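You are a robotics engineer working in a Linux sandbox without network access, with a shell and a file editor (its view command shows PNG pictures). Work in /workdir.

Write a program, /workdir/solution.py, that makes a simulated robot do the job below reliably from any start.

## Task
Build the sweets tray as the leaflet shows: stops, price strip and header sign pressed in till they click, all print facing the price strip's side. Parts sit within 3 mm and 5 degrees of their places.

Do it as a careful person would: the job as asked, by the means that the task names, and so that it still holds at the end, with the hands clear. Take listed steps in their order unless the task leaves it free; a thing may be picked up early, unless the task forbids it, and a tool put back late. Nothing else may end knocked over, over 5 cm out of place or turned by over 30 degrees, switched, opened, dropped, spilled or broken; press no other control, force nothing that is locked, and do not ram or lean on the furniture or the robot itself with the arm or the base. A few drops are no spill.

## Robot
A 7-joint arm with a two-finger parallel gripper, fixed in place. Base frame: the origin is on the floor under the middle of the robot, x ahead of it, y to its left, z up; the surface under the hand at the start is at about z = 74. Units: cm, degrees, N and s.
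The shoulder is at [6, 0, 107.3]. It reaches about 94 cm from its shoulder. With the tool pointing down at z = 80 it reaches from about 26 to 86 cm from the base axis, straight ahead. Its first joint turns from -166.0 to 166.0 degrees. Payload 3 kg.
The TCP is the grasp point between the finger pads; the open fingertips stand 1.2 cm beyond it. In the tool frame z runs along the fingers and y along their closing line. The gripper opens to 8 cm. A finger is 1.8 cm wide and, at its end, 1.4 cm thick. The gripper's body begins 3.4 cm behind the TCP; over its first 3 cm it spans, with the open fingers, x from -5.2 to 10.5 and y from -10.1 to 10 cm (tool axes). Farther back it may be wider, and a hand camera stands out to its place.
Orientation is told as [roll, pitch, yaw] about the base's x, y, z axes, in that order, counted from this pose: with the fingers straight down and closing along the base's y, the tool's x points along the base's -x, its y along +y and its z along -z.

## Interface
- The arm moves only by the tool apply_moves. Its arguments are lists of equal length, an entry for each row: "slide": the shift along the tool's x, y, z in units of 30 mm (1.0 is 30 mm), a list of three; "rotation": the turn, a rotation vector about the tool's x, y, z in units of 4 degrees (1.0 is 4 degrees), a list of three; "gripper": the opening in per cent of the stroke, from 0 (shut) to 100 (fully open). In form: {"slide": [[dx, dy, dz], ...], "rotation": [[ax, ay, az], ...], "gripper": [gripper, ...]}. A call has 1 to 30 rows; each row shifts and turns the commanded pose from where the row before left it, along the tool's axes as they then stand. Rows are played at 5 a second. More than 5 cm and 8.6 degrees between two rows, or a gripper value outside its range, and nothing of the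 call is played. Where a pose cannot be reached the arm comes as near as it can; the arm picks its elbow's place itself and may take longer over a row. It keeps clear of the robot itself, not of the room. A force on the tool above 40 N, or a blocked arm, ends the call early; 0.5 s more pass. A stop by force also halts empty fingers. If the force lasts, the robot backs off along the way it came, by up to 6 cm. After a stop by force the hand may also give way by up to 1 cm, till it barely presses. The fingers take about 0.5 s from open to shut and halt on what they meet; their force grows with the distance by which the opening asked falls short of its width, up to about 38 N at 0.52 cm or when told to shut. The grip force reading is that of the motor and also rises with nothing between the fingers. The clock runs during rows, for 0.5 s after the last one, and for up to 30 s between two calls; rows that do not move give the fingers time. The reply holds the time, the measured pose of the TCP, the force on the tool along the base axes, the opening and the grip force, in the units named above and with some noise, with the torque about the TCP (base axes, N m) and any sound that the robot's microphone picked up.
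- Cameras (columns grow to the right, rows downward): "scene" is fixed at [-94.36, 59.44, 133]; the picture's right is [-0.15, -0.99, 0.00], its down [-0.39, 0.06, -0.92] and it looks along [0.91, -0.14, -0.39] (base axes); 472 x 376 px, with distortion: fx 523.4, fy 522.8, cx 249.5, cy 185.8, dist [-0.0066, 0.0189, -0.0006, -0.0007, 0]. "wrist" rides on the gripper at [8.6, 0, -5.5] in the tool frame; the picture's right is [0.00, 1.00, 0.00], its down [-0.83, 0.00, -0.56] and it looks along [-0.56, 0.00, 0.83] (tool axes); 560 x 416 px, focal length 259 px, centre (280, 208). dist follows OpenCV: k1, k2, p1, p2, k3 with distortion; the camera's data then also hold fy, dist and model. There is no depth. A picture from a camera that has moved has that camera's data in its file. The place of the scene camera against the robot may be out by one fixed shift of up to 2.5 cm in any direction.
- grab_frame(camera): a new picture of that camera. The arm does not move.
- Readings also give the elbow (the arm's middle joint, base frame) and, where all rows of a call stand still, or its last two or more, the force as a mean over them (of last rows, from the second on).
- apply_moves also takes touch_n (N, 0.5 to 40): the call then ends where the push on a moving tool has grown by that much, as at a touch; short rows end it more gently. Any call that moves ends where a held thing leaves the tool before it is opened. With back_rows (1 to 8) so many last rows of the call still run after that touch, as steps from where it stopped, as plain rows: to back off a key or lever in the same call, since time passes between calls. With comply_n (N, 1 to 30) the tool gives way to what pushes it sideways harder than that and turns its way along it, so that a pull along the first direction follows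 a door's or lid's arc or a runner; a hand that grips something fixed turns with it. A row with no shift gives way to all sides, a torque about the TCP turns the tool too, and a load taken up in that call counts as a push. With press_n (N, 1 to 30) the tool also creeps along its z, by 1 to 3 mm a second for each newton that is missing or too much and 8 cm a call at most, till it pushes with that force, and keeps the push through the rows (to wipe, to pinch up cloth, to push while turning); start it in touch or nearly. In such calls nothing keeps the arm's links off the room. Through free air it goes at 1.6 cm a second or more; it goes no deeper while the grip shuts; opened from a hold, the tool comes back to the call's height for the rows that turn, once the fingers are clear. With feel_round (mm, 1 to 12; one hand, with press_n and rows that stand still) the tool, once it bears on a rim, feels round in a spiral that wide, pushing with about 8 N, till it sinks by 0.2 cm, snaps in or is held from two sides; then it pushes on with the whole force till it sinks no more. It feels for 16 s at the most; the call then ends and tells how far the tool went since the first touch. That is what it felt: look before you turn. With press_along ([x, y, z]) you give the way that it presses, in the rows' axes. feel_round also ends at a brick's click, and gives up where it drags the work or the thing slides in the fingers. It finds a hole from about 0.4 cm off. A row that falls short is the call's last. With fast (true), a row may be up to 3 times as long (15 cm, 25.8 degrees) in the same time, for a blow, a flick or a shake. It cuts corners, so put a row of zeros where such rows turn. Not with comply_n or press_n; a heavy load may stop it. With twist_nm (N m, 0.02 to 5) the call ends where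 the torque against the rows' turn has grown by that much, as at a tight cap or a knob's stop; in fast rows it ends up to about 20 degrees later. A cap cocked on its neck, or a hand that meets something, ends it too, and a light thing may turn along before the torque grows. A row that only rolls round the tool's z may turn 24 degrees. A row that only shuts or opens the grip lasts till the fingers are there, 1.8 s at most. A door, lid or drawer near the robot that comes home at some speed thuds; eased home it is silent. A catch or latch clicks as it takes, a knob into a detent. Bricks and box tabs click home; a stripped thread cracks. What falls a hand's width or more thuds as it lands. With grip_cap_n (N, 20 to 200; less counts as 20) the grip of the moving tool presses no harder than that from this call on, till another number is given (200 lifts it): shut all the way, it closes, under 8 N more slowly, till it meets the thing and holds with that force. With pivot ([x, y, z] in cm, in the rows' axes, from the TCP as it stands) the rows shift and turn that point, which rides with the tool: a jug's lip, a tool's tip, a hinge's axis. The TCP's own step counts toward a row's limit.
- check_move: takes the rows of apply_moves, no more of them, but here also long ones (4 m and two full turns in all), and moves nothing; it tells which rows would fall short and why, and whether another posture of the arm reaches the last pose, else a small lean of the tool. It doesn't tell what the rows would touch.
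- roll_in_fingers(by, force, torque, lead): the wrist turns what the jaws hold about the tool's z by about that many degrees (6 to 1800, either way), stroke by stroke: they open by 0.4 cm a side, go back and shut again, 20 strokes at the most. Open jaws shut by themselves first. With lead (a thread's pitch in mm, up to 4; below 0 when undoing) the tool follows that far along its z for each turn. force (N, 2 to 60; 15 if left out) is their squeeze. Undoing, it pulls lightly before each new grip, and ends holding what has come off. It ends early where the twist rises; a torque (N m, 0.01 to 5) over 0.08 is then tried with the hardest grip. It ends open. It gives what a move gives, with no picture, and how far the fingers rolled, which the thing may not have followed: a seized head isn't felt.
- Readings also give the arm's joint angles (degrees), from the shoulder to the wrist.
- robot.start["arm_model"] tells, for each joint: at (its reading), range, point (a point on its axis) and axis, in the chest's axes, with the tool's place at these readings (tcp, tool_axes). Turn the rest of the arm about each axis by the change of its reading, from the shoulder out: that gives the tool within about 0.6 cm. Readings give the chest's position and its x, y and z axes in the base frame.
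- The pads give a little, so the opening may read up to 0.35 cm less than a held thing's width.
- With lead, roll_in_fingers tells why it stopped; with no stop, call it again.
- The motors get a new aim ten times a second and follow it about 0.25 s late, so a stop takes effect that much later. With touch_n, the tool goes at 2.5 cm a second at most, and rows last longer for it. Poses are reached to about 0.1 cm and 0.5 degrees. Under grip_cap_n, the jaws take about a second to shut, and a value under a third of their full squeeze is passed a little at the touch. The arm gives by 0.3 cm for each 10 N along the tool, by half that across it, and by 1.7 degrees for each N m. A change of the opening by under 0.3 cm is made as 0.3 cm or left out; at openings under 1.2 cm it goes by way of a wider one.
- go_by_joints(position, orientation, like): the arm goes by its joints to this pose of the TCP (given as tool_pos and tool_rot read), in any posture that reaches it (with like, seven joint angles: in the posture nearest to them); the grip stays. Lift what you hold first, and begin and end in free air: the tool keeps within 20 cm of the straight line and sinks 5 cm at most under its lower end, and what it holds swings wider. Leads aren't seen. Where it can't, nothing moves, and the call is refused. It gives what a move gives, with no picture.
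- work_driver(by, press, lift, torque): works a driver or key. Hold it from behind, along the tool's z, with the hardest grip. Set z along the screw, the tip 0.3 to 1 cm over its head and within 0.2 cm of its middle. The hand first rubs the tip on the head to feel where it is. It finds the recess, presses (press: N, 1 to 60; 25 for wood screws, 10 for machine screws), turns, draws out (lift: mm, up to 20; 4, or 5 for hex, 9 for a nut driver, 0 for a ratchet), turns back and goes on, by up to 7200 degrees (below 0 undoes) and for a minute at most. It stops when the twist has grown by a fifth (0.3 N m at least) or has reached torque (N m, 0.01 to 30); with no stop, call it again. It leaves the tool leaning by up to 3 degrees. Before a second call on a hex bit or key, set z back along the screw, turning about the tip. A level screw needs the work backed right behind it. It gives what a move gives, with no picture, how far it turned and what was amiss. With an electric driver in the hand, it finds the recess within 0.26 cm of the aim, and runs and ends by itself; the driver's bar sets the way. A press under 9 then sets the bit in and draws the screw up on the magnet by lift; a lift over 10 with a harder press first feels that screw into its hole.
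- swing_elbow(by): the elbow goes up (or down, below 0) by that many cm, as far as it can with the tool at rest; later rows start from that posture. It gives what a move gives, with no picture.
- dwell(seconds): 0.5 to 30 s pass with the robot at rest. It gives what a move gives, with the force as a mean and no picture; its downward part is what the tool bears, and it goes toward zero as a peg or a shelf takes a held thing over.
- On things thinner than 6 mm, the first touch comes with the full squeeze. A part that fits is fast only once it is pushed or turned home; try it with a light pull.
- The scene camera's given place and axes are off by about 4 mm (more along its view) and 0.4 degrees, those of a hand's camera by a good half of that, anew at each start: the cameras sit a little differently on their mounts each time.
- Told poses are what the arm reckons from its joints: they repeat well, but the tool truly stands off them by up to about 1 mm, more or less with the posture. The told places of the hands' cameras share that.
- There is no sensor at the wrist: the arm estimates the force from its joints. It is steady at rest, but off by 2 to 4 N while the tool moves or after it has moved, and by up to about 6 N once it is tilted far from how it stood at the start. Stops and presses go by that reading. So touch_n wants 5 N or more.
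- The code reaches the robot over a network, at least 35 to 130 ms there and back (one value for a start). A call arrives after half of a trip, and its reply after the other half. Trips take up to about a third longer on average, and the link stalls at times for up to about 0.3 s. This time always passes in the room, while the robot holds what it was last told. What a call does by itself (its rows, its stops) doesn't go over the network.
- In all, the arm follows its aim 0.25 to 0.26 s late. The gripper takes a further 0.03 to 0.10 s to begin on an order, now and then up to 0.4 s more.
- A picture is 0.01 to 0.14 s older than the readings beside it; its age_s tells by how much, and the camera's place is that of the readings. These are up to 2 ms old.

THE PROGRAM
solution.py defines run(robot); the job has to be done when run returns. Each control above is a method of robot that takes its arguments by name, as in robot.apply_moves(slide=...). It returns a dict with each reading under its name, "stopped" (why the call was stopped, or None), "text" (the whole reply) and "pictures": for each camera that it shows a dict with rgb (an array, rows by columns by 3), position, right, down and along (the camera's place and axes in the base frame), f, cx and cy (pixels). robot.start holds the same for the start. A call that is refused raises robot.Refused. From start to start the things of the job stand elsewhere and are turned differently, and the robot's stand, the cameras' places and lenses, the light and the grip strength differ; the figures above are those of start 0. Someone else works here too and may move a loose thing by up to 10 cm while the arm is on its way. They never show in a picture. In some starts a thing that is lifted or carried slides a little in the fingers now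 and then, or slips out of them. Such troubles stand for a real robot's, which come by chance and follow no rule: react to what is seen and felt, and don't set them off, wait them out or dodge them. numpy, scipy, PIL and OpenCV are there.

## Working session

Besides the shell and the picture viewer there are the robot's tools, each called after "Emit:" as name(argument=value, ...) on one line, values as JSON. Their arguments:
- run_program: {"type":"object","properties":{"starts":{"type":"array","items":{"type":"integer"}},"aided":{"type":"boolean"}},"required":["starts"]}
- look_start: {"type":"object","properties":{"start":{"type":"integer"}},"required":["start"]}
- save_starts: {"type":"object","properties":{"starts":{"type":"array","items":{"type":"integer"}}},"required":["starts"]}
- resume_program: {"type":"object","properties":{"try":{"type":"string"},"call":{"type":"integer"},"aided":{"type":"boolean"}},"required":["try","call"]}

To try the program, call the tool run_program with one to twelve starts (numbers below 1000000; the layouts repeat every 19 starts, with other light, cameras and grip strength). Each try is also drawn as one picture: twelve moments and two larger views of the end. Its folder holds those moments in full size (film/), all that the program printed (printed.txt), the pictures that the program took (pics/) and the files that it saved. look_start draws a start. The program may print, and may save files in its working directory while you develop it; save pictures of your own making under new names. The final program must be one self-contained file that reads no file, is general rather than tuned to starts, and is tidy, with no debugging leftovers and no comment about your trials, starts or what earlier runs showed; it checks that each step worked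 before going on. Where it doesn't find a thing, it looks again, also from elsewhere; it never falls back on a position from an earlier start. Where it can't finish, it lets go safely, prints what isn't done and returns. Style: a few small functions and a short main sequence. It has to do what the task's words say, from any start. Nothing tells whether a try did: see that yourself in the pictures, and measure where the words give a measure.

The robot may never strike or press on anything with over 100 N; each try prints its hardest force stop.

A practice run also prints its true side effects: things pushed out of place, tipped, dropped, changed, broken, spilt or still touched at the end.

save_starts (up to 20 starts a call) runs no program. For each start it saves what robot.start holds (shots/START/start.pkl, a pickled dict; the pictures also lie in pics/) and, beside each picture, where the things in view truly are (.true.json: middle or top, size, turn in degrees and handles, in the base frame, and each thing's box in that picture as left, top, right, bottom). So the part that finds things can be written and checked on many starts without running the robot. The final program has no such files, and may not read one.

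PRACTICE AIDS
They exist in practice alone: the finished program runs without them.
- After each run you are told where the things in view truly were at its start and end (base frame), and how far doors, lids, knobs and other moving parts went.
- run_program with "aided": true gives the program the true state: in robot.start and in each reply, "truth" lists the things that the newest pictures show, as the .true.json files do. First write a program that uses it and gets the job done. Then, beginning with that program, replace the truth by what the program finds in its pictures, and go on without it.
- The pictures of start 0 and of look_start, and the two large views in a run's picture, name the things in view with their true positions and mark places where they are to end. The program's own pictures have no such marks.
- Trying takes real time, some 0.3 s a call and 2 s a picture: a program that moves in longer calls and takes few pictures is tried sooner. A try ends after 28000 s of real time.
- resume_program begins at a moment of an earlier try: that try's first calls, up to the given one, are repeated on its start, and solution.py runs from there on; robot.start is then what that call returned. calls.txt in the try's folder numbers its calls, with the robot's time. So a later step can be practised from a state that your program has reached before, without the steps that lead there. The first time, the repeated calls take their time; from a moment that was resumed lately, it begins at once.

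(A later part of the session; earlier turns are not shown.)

```bash
cd /workdir && cat src/d_plan.py src/e_bench.py
```

```text
# ---------------------------------------------------------------- grips and room for the hand

TIP = box((-0.95, 0.95), (0, 1.4), (-0.45, 1.22))
STEM = np.r_[box((-0.95, 0.95), (0, 1.4), [-0.45]), box((-1.05, 1.05), (0, 2.55), (-2.2, -3.5))]
CAMERA = np.array([[x, y, z] for x, z in ((9.56, -4.9), (10.96, -6.9), (7.5, -6.2), (9.0, -8.6)) for y in (-2, 2)])
BODY = Shape([np.r_[box((-2.0, 2.0), (-9.4, 9.4), [-3.4]), box((-2.3, 2.3), (-10.1, 10.1), [-4.3]),
                    box((-3.2, 3.2), (-10.3, 10.3), (-7, -10.5))],
              CAMERA, box((0, 9), (-1.2, 1.2), (-7, -9)), box((-5.3, 0), (-2.5, 2.5), (-4.5, -10.5)),
              np.r_[disc(5.2, 0, 0, -10.5), disc(5.6, 0, 0, -26)]], step=3.0)
JAW = Shape([TIP, STEM], step=1.0)
PAD = box(np.linspace(-0.9, 0.9, 10), [0], np.linspace(-0.5, 1.2, 10))
RAIL_XS = (-11.9, -9.2, -4.8, -2.2, 2.2, 4.8, 9.2, 11.9)
# Where each part can be pinched: the closing axis, the width there, and places for the TCP.
PINCHES = {
    "wide rail": [(Y, 4.1, box(RAIL_XS, [0], (1.6, 2.0)))],
    "narrow rail": [(Y, 2.0, box(RAIL_XS, [0], [2.0]))],
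    "strip": [(Y, 2.2, box((-12.1, -7, -3.5, 0, 3.5, 7, 12.1), [0], (2.1, 2.35)))],
    "pusher": [(Y, 0.54, box((-1, 0, 1), [3.0], [5.15])), (X, 3.95, box([0], [3.0], (3.2, 4.6))),
               (X, 2.4, box([0], (-5.3, -3, -1), [1.9]))],
    "divider": [(X, 0.3, box([0], (-5.4, -4, -2, 0, 2, 4, 5.4), (4.2, 5.3)))],
    "stop": [(Y, 0.33, box((-1.5, 0, 1.5), [0], [3.6])),
             (X, 5.0, np.array([[0, side * y, z] for side in (-1, 1) for y, z in
                                ((1.33, 3.2), (0.87, 1.0), (1.12, 1.0), (1.26, 2.2))] + [[0, 0, 3.3]]))],
    "tag": [(X, 4.6, np.r_[box([0], [0], (1.8, 3.2)), box([0], (-1.1, 1.1), (0.8, 1.8, 2.8))]),
            (Y, 1.2, box((-1.3, 0, 1.3), [0], (1.8, 3.0)))],
    "header": [(Y, 0.42, np.r_[box((-5, -2.5, 0, 2.5, 5), [0], [9.4]), box((-5, 5), [0], (4.5, 7))])],
}
SYMMETRIC = ("narrow rail", "divider", "stop", "strip")
NEVER = 1e3


def fingers_gap(points, opening):
    """How far points in the tool's frame lie from the fingers."""
    return JAW.distance(np.c_[points[:, 0], np.abs(points[:, 1]) - opening / 2, points[:, 2]]).min(initial=9)


def list_grips(kind):
    """All grips on a kind of part: the tool's poses in the part's frame, the widths, and costs for a weak hold."""
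    shape, grips = SHAPES[kind], []
    for axis, width, places in PINCHES[kind]:
        for place, angle, flip in itertools.product(places, range(-176, 177, 16), (0, 180)):
            pose = shift(place) @ turn(axis, angle) @ turn(Z, flip + 90 * axis[0]) @ DOWN
            pads = [shape.distance(apply(pose, PAD + side * (width / 2 - 0.05) * Y)) < 0 for side in (-1, 1)]
            touch, points = min(pad.mean() for pad in pads), apply(inv(pose), shape.cloud)
            if touch > 0.025 and fingers_gap(points, width + 0.2) > 0.03 and BODY.distance(points).min() > 0.5:
                lever = np.linalg.norm(((place - shape.middle) * (1 - axis))[:2])
                grips.append((pose, width, 0.3 / np.sqrt(touch) + 0.2 * lever))
    return [np.array(column) for column in zip(*grips)]


def cloud_of(things):
    return np.concatenate([apply(thing.pose, thing.shape.cloud) for thing in things] + [np.zeros((0, 3))])


def near(points, centre, reach):
    return points[((points - centre) ** 2).sum(1) < reach ** 2]


def heights_of(tools, openings):
    """How high the fingers and the hand's body stay above the table at these tool poses."""
    up, level = tools[:, 2, :3], tools[:, 2, 3] - TABLE
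    fingers = (np.c_[up[:, 0], -np.abs(up[:, 1]), up[:, 2]] @ JAW.corners.T).min(1) - np.abs(up[:, 1]) * openings / 2
    return level + fingers, level + (up @ BODY.corners.T).min(1)


def gaps_at(tool, opening, obstacles):
    """How far the fingers and the hand's body stay from the obstacles at a tool pose."""
    points = apply(inv(tool), obstacles)
    points = points[((points > BODY.low - 2) & (points < np.r_[BODY.high[:2], 1.3] + 2)).all(1)]
    return fingers_gap(near(points, 0, opening / 2 + 6), opening), BODY.distance(points).min(initial=9)


def release_opening(width):
    return max(width + 0.6, 1.3)


class Planner:
    """Chooses grips that suit both ends of a move, and ways between them."""

    def __init__(self, joints):
        self.joints = joints
        self.grips = {kind: list_grips(kind) for kind in PINCHES}

    def costs(self, kind, pose, obstacles, wanted=True):
        """What each grip costs on a part in this pose: lean, want of room and of reach; NEVER if it cannot be."""
        grips, widths, weakness = self.grips[kind]
        tools, costs = pose @ grips, np.full(len(grips), NEVER)
        lean = np.degrees(np.arccos(np.clip(-tools[:, 2, 2], -1, 1)))
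        fingers, body = heights_of(tools, widths + 1)
        index = np.flatnonzero(wanted & (lean < 70) & (np.abs(tools[:, 2, 1]) < 0.2) & (fingers > 0.08) & (body > 0.35))
        if len(index):
            slack = self.joints.slack(np.r_[tools[index], shift(0, 0, 9) @ tools[index]]).reshape(2, -1).min(0)
            obstacles = near(obstacles, pose[:3, 3], SHAPES[kind].radius + 30)
            for k, slack in zip(index[slack > 0], slack[slack > 0]):
                beside, above = gaps_at(tools[k], release_opening(widths[k]), obstacles)
                if beside > 0.08 and above > 0.35:
                    costs[k] = (weakness[k] + lean[k] / 25 + max(0, 15 - slack) / 8
                                + 4 * max(0, 0.7 - beside) + max(0, 1.5 - above))
        return costs

    def first_move(self, thing, seats, stages, others):
        """The cheapest way to one of the seats, by the stages if need be: its cost, first grip and first goal."""
        obstacles = cloud_of(others)
        poses = [thing.pose] + seats
        table = [self.costs(thing.kind, pose, obstacles) for pose in poses]
        if table[0].min() >= NEVER:
            return NEVER, None, None
        poses += stages
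        table = np.array(table + [self.costs(thing.kind, pose, obstacles) for pose in stages])
        hops = np.array([(row + table).min(1) + 3 for row in table])
        rest = np.where(np.isin(np.arange(len(poses)), range(1, len(seats) + 1)), 0, NEVER)
        for _ in range(3):
            rest[1:] = np.minimum(rest, (hops + rest).min(1))[1:]
        goal = 1 + (hops[0] + rest)[1:].argmin()
        return hops[0, goal] + rest[goal], (table[0] + table[goal]).argmin(), poses[goal]

    def is_free(self, poses, opening, obstacles, load):
        """Whether the hand, with the shape and pose of its load, can go along these poses."""
        tools = np.array(poses)
        if min(heights_of(tools, opening)[1]) < 1.0 or self.joints.slack(tools[::3]).min() < -1:
            return False
        for tool in poses:
            points = near(obstacles, tool[:3, 3], 30)
            if min(gaps_at(tool, opening, points)) < 1.2:
                return False
            if load:
                pose = tool @ load[1]
                points = near(apply(inv(pose), points), load[0].middle, load[0].radius + 2)
                if apply(pose, load[0].corners)[:, 2].min() < TABLE + 0.8 or load[0].distance(points).min(initial=9) < 0.9:
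                    return False
        return True

    def way(self, start, goal, opening, obstacles, load=None):
        """A free way: straight up, round the shoulder, and straight down onto the goal. A load is kept low."""
        for rise, inward in itertools.product((0, 1.5, 3, 5, 7, 10, 14, 19, 26), (0, 12)):
            height = max(min(start[2, 3], goal[2, 3]), 0 if load else TABLE + 13) + rise
            first, last = (shift(0, 0, max(0, height - pose[2, 3])) @ pose for pose in (start, goal))
            middle = pose_from((place_from(first) + place_from(last)) / 2 - [0, inward, 0, 0, 0, 0])
            across = sweep(first, middle) + sweep(middle, last)
            if self.is_free(across, opening, obstacles, load):
                return line(start, first), across, line(last, goal)
        raise Trouble("no free way for the hand")


# ---------------------------------------------------------------- keeping track of the table

REACHES = (0.7, 0.5, 0.35, 0.25, 0.2, 0.15)


class Bench:
    """Knows where the things are, and keeps that up to date with the hand camera."""

    def __init__(self, robot):
        self.arm, self.planner = Arm(robot), Planner(Joints(robot.start))
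        self.lost = [Thing(name, None) for name in PAINTS for _ in range(COUNTS.get(name, 1))]
        self.base, self.loose, self.seats, self.table = self.lost[0], [], {}, None
        self.held = self.hold = self.origin = None

    @property
    def tray(self):
        return [] if self.base in self.lost else [self.base, *self.seats]

    def things(self, *but):
        return [thing for thing in self.tray + self.loose if thing not in but]

    def travel(self, goal):
        load = self.held and (self.held.shape, self.hold)
        up, across, down = self.planner.way(self.arm.pose, goal, self.arm.opening, cloud_of(self.things()), load)
        log('travel', np.round(place_from(goal)), 'top', round(across[-1][2, 3] - TABLE, 1))  #dev
        for poses, pace in ((up, 2.5), (across, 3.5 if load else 4.8), (down, 2.5)):
            if np.greater(apart(self.arm.pose, poses[-1]), (0.5, 1.5)).any() and self.arm.follow(poses, pace):
                raise Trouble("the arm was stopped on its way")
        self.arm.raise_elbow()
        if np.greater(apart(self.arm.pose, goal), (1.0, 3)).any():
            raise Trouble("the arm did not get to its pose")

    def snap(self):
        reply = self.arm.robot.grab_frame(camera="wrist")
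        view = View(reply["pictures"]["wrist"], self.arm.pose, self.arm.width)
        keep(self, reply, view)  #dev
        return view

    def visit(self, places):
        """Takes a picture from each of the places (bearing, radius, height, spin) that the hand can get to."""
        views = []
        for bearing, radius, height, spin in places:
            goal = pose_from([bearing, radius, height, 0, 0, spin])
            if self.planner.is_free([goal], self.arm.opening, cloud_of(self.things()), None):
                self.travel(goal)
                views.append(self.snap())
                views[-1].hand += [(self.held.shape, self.arm.pose @ self.hold)] if self.held else []
        return views

    def overview(self, bearings):
        bearings = sorted(bearings, reverse=bool(place_from(self.arm.pose)[0] > np.mean(bearings)))
        return self.visit([(b, 36, 112, 0) for b in bearings] + [(b, 58, 110, 0) for b in bearings[::-1]])

    def circle(self, point, height):
        bearing, radius = place_from(shift(point) @ DOWN)[:2]
        return self.visit([(bearing, np.clip(radius - 4, 38, 68), height, spin) for spin in (-80, 0, 80, 170)])

    def find(self, views, tumbled):
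        """Looks for the lost things in the pictures."""
        radius = np.hypot(*(np.indices(GRID) * CELL + (CORNER - SHOULDER[:2])[:, None, None]))
        for thing in sorted(self.lost, key=lambda thing: list(PAINTS).index(thing.name)):
            rests = [np.eye(4)]
            if thing.kind in PINCHES and (tumbled or thing.kind == "stop"):
                rests += [rest for rest in thing.shape.rests[1:] if tumbled or rest[2, 1] > 0.9]
            found = detect(thing.name, views, self.things(), self.table & ((radius < 100) | (thing.name == "carton")), rests)
            log('find', thing.name, found and told(found))  #dev
            if found:
                self.lost.remove(thing)
                thing.pose = found.pose
                if thing is not self.base:
                    self.loose.append(thing)
        for part, seat in self.seats.items():
            part.pose = self.base.pose @ seat

    def survey(self):
        """Finds all things and calibrates the camera on them."""
        views = self.overview(range(-40, 86, 25))
        View.wood = table_tint(views)
        self.table = table_top(views)
        self.find(views, tumbled=False)
        if self.base not in self.lost:
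            views += self.circle(self.base.middle, 96)
        parts = [body([thing]) for thing in self.things() if thing.name not in PATCHES]
        align(parts, views, self.things(), REACHES + REACHES[3:], calibrate=True)
        log('mount', View.mount[:3, 3], rotvec(View.mount))  #dev

    def track(self, views, *wanted):
        """Updates the things that show well in the pictures, and the wanted ones; those that are gone count as lost."""
        scene = self.things() + [self.held] * bool(self.held and len(views) == 1)
        for things in [self.tray] * bool(self.tray) + [[t] for t in self.loose if t.name not in PATCHES]:
            first, before = things[0], [thing.pose for thing in things]
            good = [view for view in views if first in wanted or showing(first, view, scene) > 0.25]
            if good:
                align([body(things)], good, scene, REACHES)
                paint, edges = evidence(things, good, scene)
                note(first, before[0], paint, edges, showing(first, good[0], scene), first in wanted)  #dev
                if paint + edges < 1.0 or edges < 0.35:
                    for thing, pose in zip(things, before):
                        thing.pose = pose
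                    if paint + edges < 0.75 or first in wanted:
                        self.lose(first)

    def lose(self, thing):
        log('LOST', thing.name)  #dev
        self.lost.append(thing)
        self.loose = [other for other in self.loose if other is not thing]

    def watch_load(self, view):
        """Fits the held part anew if the picture shows that it has slid in the fingers."""
        tool, scene = self.arm.pose, self.things()
        self.held.pose = tool @ self.hold
        slid = Thing(self.held.name, self.held.pose)
        align([body([slid], IN_HAND, tool)], [view], scene, REACHES)
        before, after = (evidence([thing], [view], scene)[1] for thing in (self.held, slid))
        log('  in hand', offset(self.held.pose, slid.pose, tool), np.array([before, after]), 'SLID' * bool(after > before + 0.2), 'w', self.arm.width)  #dev
        if after > before + 0.2:
            self.held.pose, self.hold = slid.pose, inv(tool) @ slid.pose

    def look(self, *wanted):
        """Takes a picture and updates what it shows, also how the held part sits in the hand."""
        view = self.snap()
        if self.held:
            self.watch_load(view)
        self.track([view], *wanted)
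        for thing in wanted:
            if thing in self.lost:
                raise Trouble(f"the {thing.name} is not where it was")
        return view

    def search(self):
        """Looks for the lost parts: round the place where each was last, then all over the table."""
        for wide in (False, True):
            lost = [thing for thing in self.lost if thing.name not in PATCHES]
            for thing in lost[:1] if wide else lost:
                if thing in self.lost and (wide or thing.pose is not None):
                    views = self.overview(range(-78, 123, 25)) if wide else self.circle(thing.middle, 102)
                    self.track(views)
                    self.find(views, tumbled=True)

    def stages(self, thing):
        """Poses at free spots of the table in which the part could be set down for a new grip."""
        free = self.table.astype(np.uint8)
        inside = cv2.distanceTransform(free, cv2.DIST_L2, 3) * CELL
        free[:] = 1
        free[tuple(((cloud_of(self.things(thing))[:, :2] - CORNER) / CELL).astype(int).clip(0, np.array(GRID) - 1).T)] = 0
        room = np.minimum(cv2.distanceTransform(free, cv2.DIST_L2, 3) * CELL, 2 * (inside - 2)) - thing.shape.radius
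        points = np.moveaxis(np.indices(GRID), 0, -1) * CELL + CORNER
        radius = np.linalg.norm(points - SHOULDER[:2], axis=-1)
        merit = np.minimum(room, 11) - 0.3 * np.maximum(np.abs(radius - 58) - 10, 0) - 0.06 * np.linalg.norm(points - thing.middle[:2], axis=-1)
        merit[(room < 1.5) | (np.abs(radius - 56) > 18)] = -NEVER
        poses = []
        for _ in range(2):
            if merit.max() > -NEVER:
                spot = points[np.unravel_index(merit.argmax(), GRID)]
                merit[np.linalg.norm(points - spot, axis=-1) < 20] = -NEVER
                rests = thing.shape.rests if thing.kind in ("stop", "tag") else thing.shape.rests[:1]
                poses += [shift(spot, TABLE) @ turn(Z, yaw) @ rest for yaw in range(0, 360, 45)
                          for rest in rests if rest[2, 2] > 0.9 or abs(rest[2, 1]) > 0.9]
        return poses
```

```bash
cd /workdir && cat src/f_skills.py hooks.py build.py dv.py dbg.py f.sh
```

```text
# ---------------------------------------------------------------- handling the parts

STEPS = [
    [("wide rail", 0, WIDE_Y, 0), ("narrow rail", 0, NARROW_Y, 0)],
    [("pusher", x, LANE_Y, 0) for x in LANES],
    [("divider", x, LANE_Y, 0) for x in WALLS],
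    [("stop", x, STOP_Y, 0.5) for x in LANES],
    [("strip", 0, STRIP_Y, 0)],
    [(f"{colour} tag", x, STRIP_Y, 0.6) for colour, x in zip(("yellow", "green", "blue"), LANES)],
    [("header", 0, HEADER_Y, 0)],
]
CLICKING = ("stop", "strip", "header")
# The strip is let go on its pins, as the fingers find no room lower down.
LET_GO = {"strip": 0.9}


def take(bench, thing, grip, width):
    """Pinches a part, checks that it is held, and lifts it."""
    arm = bench.arm
    obstacles = near(cloud_of(bench.things(thing)), thing.middle, 40)
    openings = [width + extra for extra in (2.0, 1.4, 1.0) if gaps_at(thing.pose @ grip, width + extra, obstacles)[0] > 0.3]
    arm.opening = min(8.0, max(openings + [release_opening(width)]))
    bench.travel(shift(0, 0, 7) @ thing.pose @ grip)
    bench.look(thing)
    if arm.lower(thing.pose @ grip):
        raise Trouble(f"the hand met something on its way to the {thing.name}")
    bench.look(thing)
    if apart(arm.pose, thing.pose @ grip)[0] > 0.25:
        raise Trouble(f"the {thing.name} has shifted")
    arm.grip(0)
    log('  gripped', arm.width, width, arm.reading['grip_force'], arm.reading['contact_force'], offset(thing.pose @ grip, arm.pose, arm.pose))  #dev
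    if not max(0.1, width - 0.45) < arm.width < width + 0.25:
        raise Trouble(f"the fingers missed the {thing.name}")
    miss = inv(arm.pose) @ thing.pose @ grip
    bench.loose.remove(thing)
    bench.held, bench.hold = thing, shift(miss[:3, 3] * [1, 0, 1]) @ turn(Y, rotvec(miss)[1]) @ inv(grip)
    bench.origin = thing.pose
    if arm.lift(1.5, 0.6):
        raise Trouble(f"the {thing.name} did not come up")


def let_go(bench):
    """Opens the fingers a little and takes the hand away upwards."""
    arm = bench.arm
    bench.held = None
    arm.grip(min(8.0, release_opening(arm.width + 0.1)))
    arm.lift(7)


def set_down(bench, pose):
    """Stands or lays the held part on the table."""
    thing = bench.held
    bench.travel(shift(0, 0, 2.5) @ pose @ inv(bench.hold))
    bench.look()
    stop = bench.arm.lower(pose @ inv(bench.hold), 0.3)
    log('  set down', stop, bench.arm.reading['contact_force'], (bench.arm.pose @ bench.hold - pose)[2, 3].round(2))  #dev
    let_go(bench)
    thing.pose = pose
    bench.loose.append(thing)
    bench.look(thing)


def press(arm):
    """Pushes straight down, harder the second time, till there is a click."""
    clicks = arm.clicks
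    for force in (22, 34):
        if arm.clicks == clicks:
            z = arm.pose[2, 3]  #dev
            arm.lift(-0.4 - 0.03 * force, 0.1, touch_n=force)
            log('  press', force, round(arm.pose[2, 3] - z, 2), arm.reading['contact_force'], arm.reading['text'].split('\n')[12:])  #dev
    return arm.clicks > clicks


def insert(bench, seat):
    """Lowers the held part into its seat on the tray."""
    arm, thing = bench.arm, bench.held

    def above(height):
        return shift(0, 0, height) @ bench.base.pose @ seat @ inv(bench.hold)

    bench.travel(above(max(3.5, cloud_of(bench.tray)[:, 2].max() + 1.5 - TABLE - seat[2, 3])))
    bench.look(bench.base)
    if arm.lower(above(2.1)):
        raise Trouble(f"the {thing.name} met something above its seat")
    for nudge in ([0, 0], [0, 0], [0.1, 0.1], [-0.1, -0.1]):
        bench.look(bench.base)
        clicks = arm.clicks
        stop = arm.lower(shift(bench.base.pose[:3, :2] @ nudge) @ above(LET_GO.get(thing.kind, -0.05)), 0.2)
        left = (arm.pose - above(LET_GO.get(thing.kind, 0)))[2, 3]
        log('  inserted', nudge, 'left', round(left, 2), bool(stop), arm.reading['contact_force'], arm.reading['text'].split('\n')[12:])  #dev
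        if arm.width < 0.1:
            raise Trouble(f"the {thing.name} slipped out")
        if left < (0.75 if thing.kind in CLICKING else 0.2):
            return arm.clicks > clicks
        arm.go(above(2.1), 0.6)
    raise Trouble(f"the {thing.name} does not go into its seat")


def press_strip(bench):
    """Presses the strip home with the shut fingertips."""
    arm = bench.arm
    arm.opening = 0
    for x in (0, -10, 10):
        pose = bench.base.pose @ shift(x, STRIP_Y, DECK + 1.78 + 1.22)
        pose = max((pose @ turn(Z, spin) @ DOWN for spin in (90, -90)), key=lambda p: bench.planner.joints.slack([p])[0])
        bench.travel(shift(0, 0, 5) @ pose)
        bench.look()
        clicks = arm.clicks
        arm.lower(pose, 0.3)
        log('  strip top', round((arm.pose - pose)[2, 3], 2), arm.reading['text'].split('\n')[12:])  #dev
        done = arm.clicks > clicks or press(arm)
        arm.lift(6)
        if done:
            return True
    return False


def seat_part(bench, seat):
    arm, thing = bench.arm, bench.held
    clicked = insert(bench, seat)
    if thing.kind in ("stop", "header") and not clicked:
        clicked = press(arm)
    let_go(bench)
    bench.seats[thing] = seat
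    thing.pose = bench.base.pose @ seat
    view = bench.look()
    probe = Thing(thing.name, thing.pose)
    before = np.array(evidence([probe], [view], bench.things(thing)))
    align([body([probe], FREE)], [view], bench.things(thing), REACHES)
    log('  seated', offset(thing.pose, probe.pose, thing.pose), before, np.array(evidence([probe], [view], bench.things(thing))), 'clicked', clicked)  #dev
    if thing.kind == "strip":
        press_strip(bench)


def recover(bench):
    """Frees the hand after a step that failed: a part that is still held goes back to where it came from."""
    thing = bench.held
    if thing and bench.arm.width > 0.1:
        try:
            return set_down(bench, bench.origin)
        except Trouble:
            pass
    if bench.held:
        thing.pose = bench.arm.pose @ bench.hold
        bench.lose(thing)
    let_go(bench)


def choose(bench, places):
    """The cheapest next move towards one of the open places: part, grip, goal, and the place if it leads there."""
    moves = []
    for staged in (False, True):
        for thing in bench.loose:
            for place in [place for place in places if place[0] == thing.name][:1]:
                seats = [shift(place[1], place[2], DECK + place[3]) @ turn(Z, angle)
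                         for angle in ((0, 180) if thing.kind in SYMMETRIC else (0,))]
                goals = [shift(0, 0, LET_GO.get(thing.kind, 0)) @ bench.base.pose @ seat for seat in seats]
                cost, grip, goal = bench.planner.first_move(thing, goals, bench.stages(thing) if staged else [], bench.things(thing))
                seat = [seat for seat, pose in zip(seats, goals) if pose is goal]
                moves.append((cost, thing, grip, *((seat[0], place) if seat else (goal, None))))
        if moves and min(move[0] for move in moves) < (NEVER if staged else 7):
            return min(moves, key=lambda move: move[0])
    raise Trouble(f"no way to bring a {places[0][0]} to its seat")


def do_step(bench, places):
    failures = 0
    while places:
        try:
            bench.search()
            cost, thing, index, goal, place = choose(bench, places)
            grips, widths, _ = bench.planner.grips[thing.kind]
            log('MOVE', thing.name, told(thing), 'cost', round(cost, 1), 'grip', grips[index][:3, 3], widths[index], place)  #dev
            take(bench, thing, grips[index], widths[index])
            if place:
                seat_part(bench, goal)
                places.remove(place)
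            else:
                set_down(bench, goal)
        except Trouble as trouble:
            log('TROUBLE', trouble, bench.arm.reading['text'].split('\n')[12:])  #dev
            failures += 1
            recover(bench)
            if failures > 3:
                raise


def run(robot):
    bench = Bench(robot)
    try:
        bench.survey()
        for places in STEPS:
            do_step(bench, list(places))
        bench.circle(bench.base.middle, 98)
    except Trouble as trouble:
        print("Not finished:", trouble)

import pickle, time
np.set_printoptions(precision=2, suppress=True, linewidth=200)
DEV = dict(n=0, bench=None, shots=[], truth=[], calls=0)
TN = {'display tray base': 'base', 'narrow notched rail': 'narrow rail', 'wide notched rail': 'wide rail', 'lane divider': 'divider', 'spring pusher': 'pusher', 'price tag': 'tag', 'front stop': 'stop', 'price strip': 'strip', 'header sign': 'header'}
def log(*a):
    b = DEV['bench']
    print(f"[{b.arm.reading['t'] if b else 0:5.0f} p{DEV['n']}]", *[[x[:60] for x in v if not x.startswith('chest')] if isinstance(v, list) and v and isinstance(v[0], str) else v for v in a])
def offset(a, b, frame):
    d = inv(frame) @ b @ inv(a) @ frame
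    return np.r_[d[:3, 3], rotvec(d)]
def told(t):
    return np.r_[t.middle, np.degrees(np.arctan2(t.pose[1, 0], t.pose[0, 0])), t.pose[2, :3]].round(1)
def keep(bench, reply, view):
    DEV['bench'] = bench; DEV['n'] += 1; DEV['truth'] = reply.get('truth', [])
    pic = dict(reply['pictures']['wrist'])
    pic['rgb'] = cv2.imencode('.png', pic['rgb'])[1]
    st = lambda ts: [(t.name, t.pose) for t in ts]
    with open('shots.pkl', 'ab') as f:
        pickle.dump(dict(n=DEV['n'], pic=pic, tool=bench.arm.pose, width=bench.arm.width, mount=View.mount, wood=View.wood, tray=st(bench.tray), loose=st(bench.loose), lost=st(bench.lost),
                     held=bench.held and (bench.held.name, bench.hold), truth=DEV['truth'], t=bench.arm.reading['t'], seats=list(bench.seats.values())), f)
def note(t, before, paint, edges, show, wanted):
    d = apart(before, t.pose)
    with open('track.txt', 'a') as f:
        print(DEV['n'], t.name.replace(' ', '_'), int(wanted), f'{show:.2f} {paint:.2f} {edges:.2f} {d[0]:.2f} {d[1]:.1f}', file=f)
    if wanted or paint + edges < 1.1 or edges < .4 or d[0] > .3:
        c = [u for u in DEV['truth'] if TN.get(u['name']) == t.kind and 'centre' in u]
        e = min((t.middle - u['centre'] for u in c), key=np.linalg.norm) if c else ''
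        log('  see', t.name, f'show {show:.2f} paint {paint:.2f} edges {edges:.2f} moved {d[0]:.2f} {d[1]:.1f}', e)
_run = run
def run(robot):
    t = time.time()
    try:
        _run(robot)
    finally:
        log('real time', round(time.time() - t), 'cpu', round(time.process_time()))
        for _ in range(30): print(' ' * 99)
import os,sys,re
src=''.join(open(f'/workdir/src/{n}').read() for n in sorted(os.listdir('/workdir/src')) if n.endswith('.py'))
if 'final' in sys.argv:
    src=''.join(l for l in src.splitlines(True) if not l.rstrip().endswith('#dev'))
else:
    src+=open('/workdir/hooks.py').read()
    for extra in sys.argv[1:]: src+=open(extra).read()
open('/workdir/solution.py','w').write(src)
compile(src,'solution.py','exec')
print(len(src.splitlines()),'lines')
import pickle,glob,time,sys
from mont import mont
src=''.join(open(f'/workdir/src/{n}').read() for n in sorted(__import__('os').listdir('/workdir/src')) if n.endswith('.py'))
open('/workdir/sol.py','w').write(src+open('/workdir/hooks.py').read())
from sol import *
import sol
TN={'display tray base':'base','narrow notched rail':'narrow rail','wide notched rail':'wide rail','lane divider':'divider','spring pusher':'pusher','price tag':'tag','front stop':'stop','price strip':'strip','header sign':'header'}
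def tpose(t):
    k=TN[t['name']];x,y,z=t['centre']
    if k=='stop' and z<75:
        P=turn(Z,t['yaw'])@turn(X,97);c=apply(P,SHAPES[k].middle);return shift(x-c[0],y-c[1],74.73)@P
    return shift(x,y,74)@turn(Z,t['yaw'])
def survey(path):
    st,out=pickle.load(open(path+'/survey.pkl','rb'));tr=[]
    for o in out:
        for t in o['truth']:
            if t['name'] in TN and not any(u['name']==t['name'] and np.allclose(u['centre'],t['centre'],atol=1) for u in tr): tr.append(t)
    return st,[View(o['pictures']['wrist'],o['pose'],8.0) for o in out],[Thing(TN[t['name']],tpose(t)) for t in tr]
def draw(v,things,k=2,others=None):
    im=cv2.resize(np.clip(v.image[...,::-1],0,255).astype(np.uint8),None,fx=k,fy=k,interpolation=cv2.INTER_CUBIC)
    for t in things:
        i=v.edges(t,[u for u in things if u is not t])
        for p in (v.project(apply(t.pose,t.shape.edges[i,0]))+.5)*k-.5: im[int(round(p[1])),int(round(p[0]))]=(0,255,0) if t.kind!='tag' else (255,0,255)
    return im[::-1,::-1].copy()
from dv import *
def shots(run):
    out={}
    with open(f'runs/{run}/shots.pkl','rb') as f:
        while True:
            try: d=pickle.load(f)
            except EOFError: break
            out[d['n']]=d
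    return out
def load(d):
    pic=dict(d['pic']);pic['rgb']=cv2.imdecode(pic['rgb'],1)
    View.mount=d['mount'];View.wood=d['wood']
    v=View(pic,d['tool'],d['width'])
    tray=[Thing(*x) for x in d['tray']];loose=[Thing(*x) for x in d['loose']]
    held=d['held'] and Thing(d['held'][0],d['tool']@d['held'][1])
    return v,tray,loose,held
if __name__=='__main__':
    S=shots(sys.argv[1]);ims=[]
    for n in sys.argv[2:]:
        raw=n.endswith('r');n=int(n.rstrip('r'))
        v,tray,loose,held=load(S[n]);im=draw(v,[] if raw else tray+loose+([held] if held else []))
        cv2.putText(im,str(n),(5,30),0,1,(0,255,255),2);ims.append(im)
    mont(ims,'v/a.png',2 if len(ims)<5 else 3,(.9 if len(ims)<5 else .6) if len(ims)>1 else 1.3)
f () 
{ 
    awk -v a=$2 -v b=$3 '{t=substr($0,2,5)+0; if(t>=a&&t<=b)print}' runs/$1/printed.txt | grep -v '^ *$' | sed "s/'stopped in row \([0-9]*\): the force[^]]*/STOP\1/" | cut -c1-170
}
```

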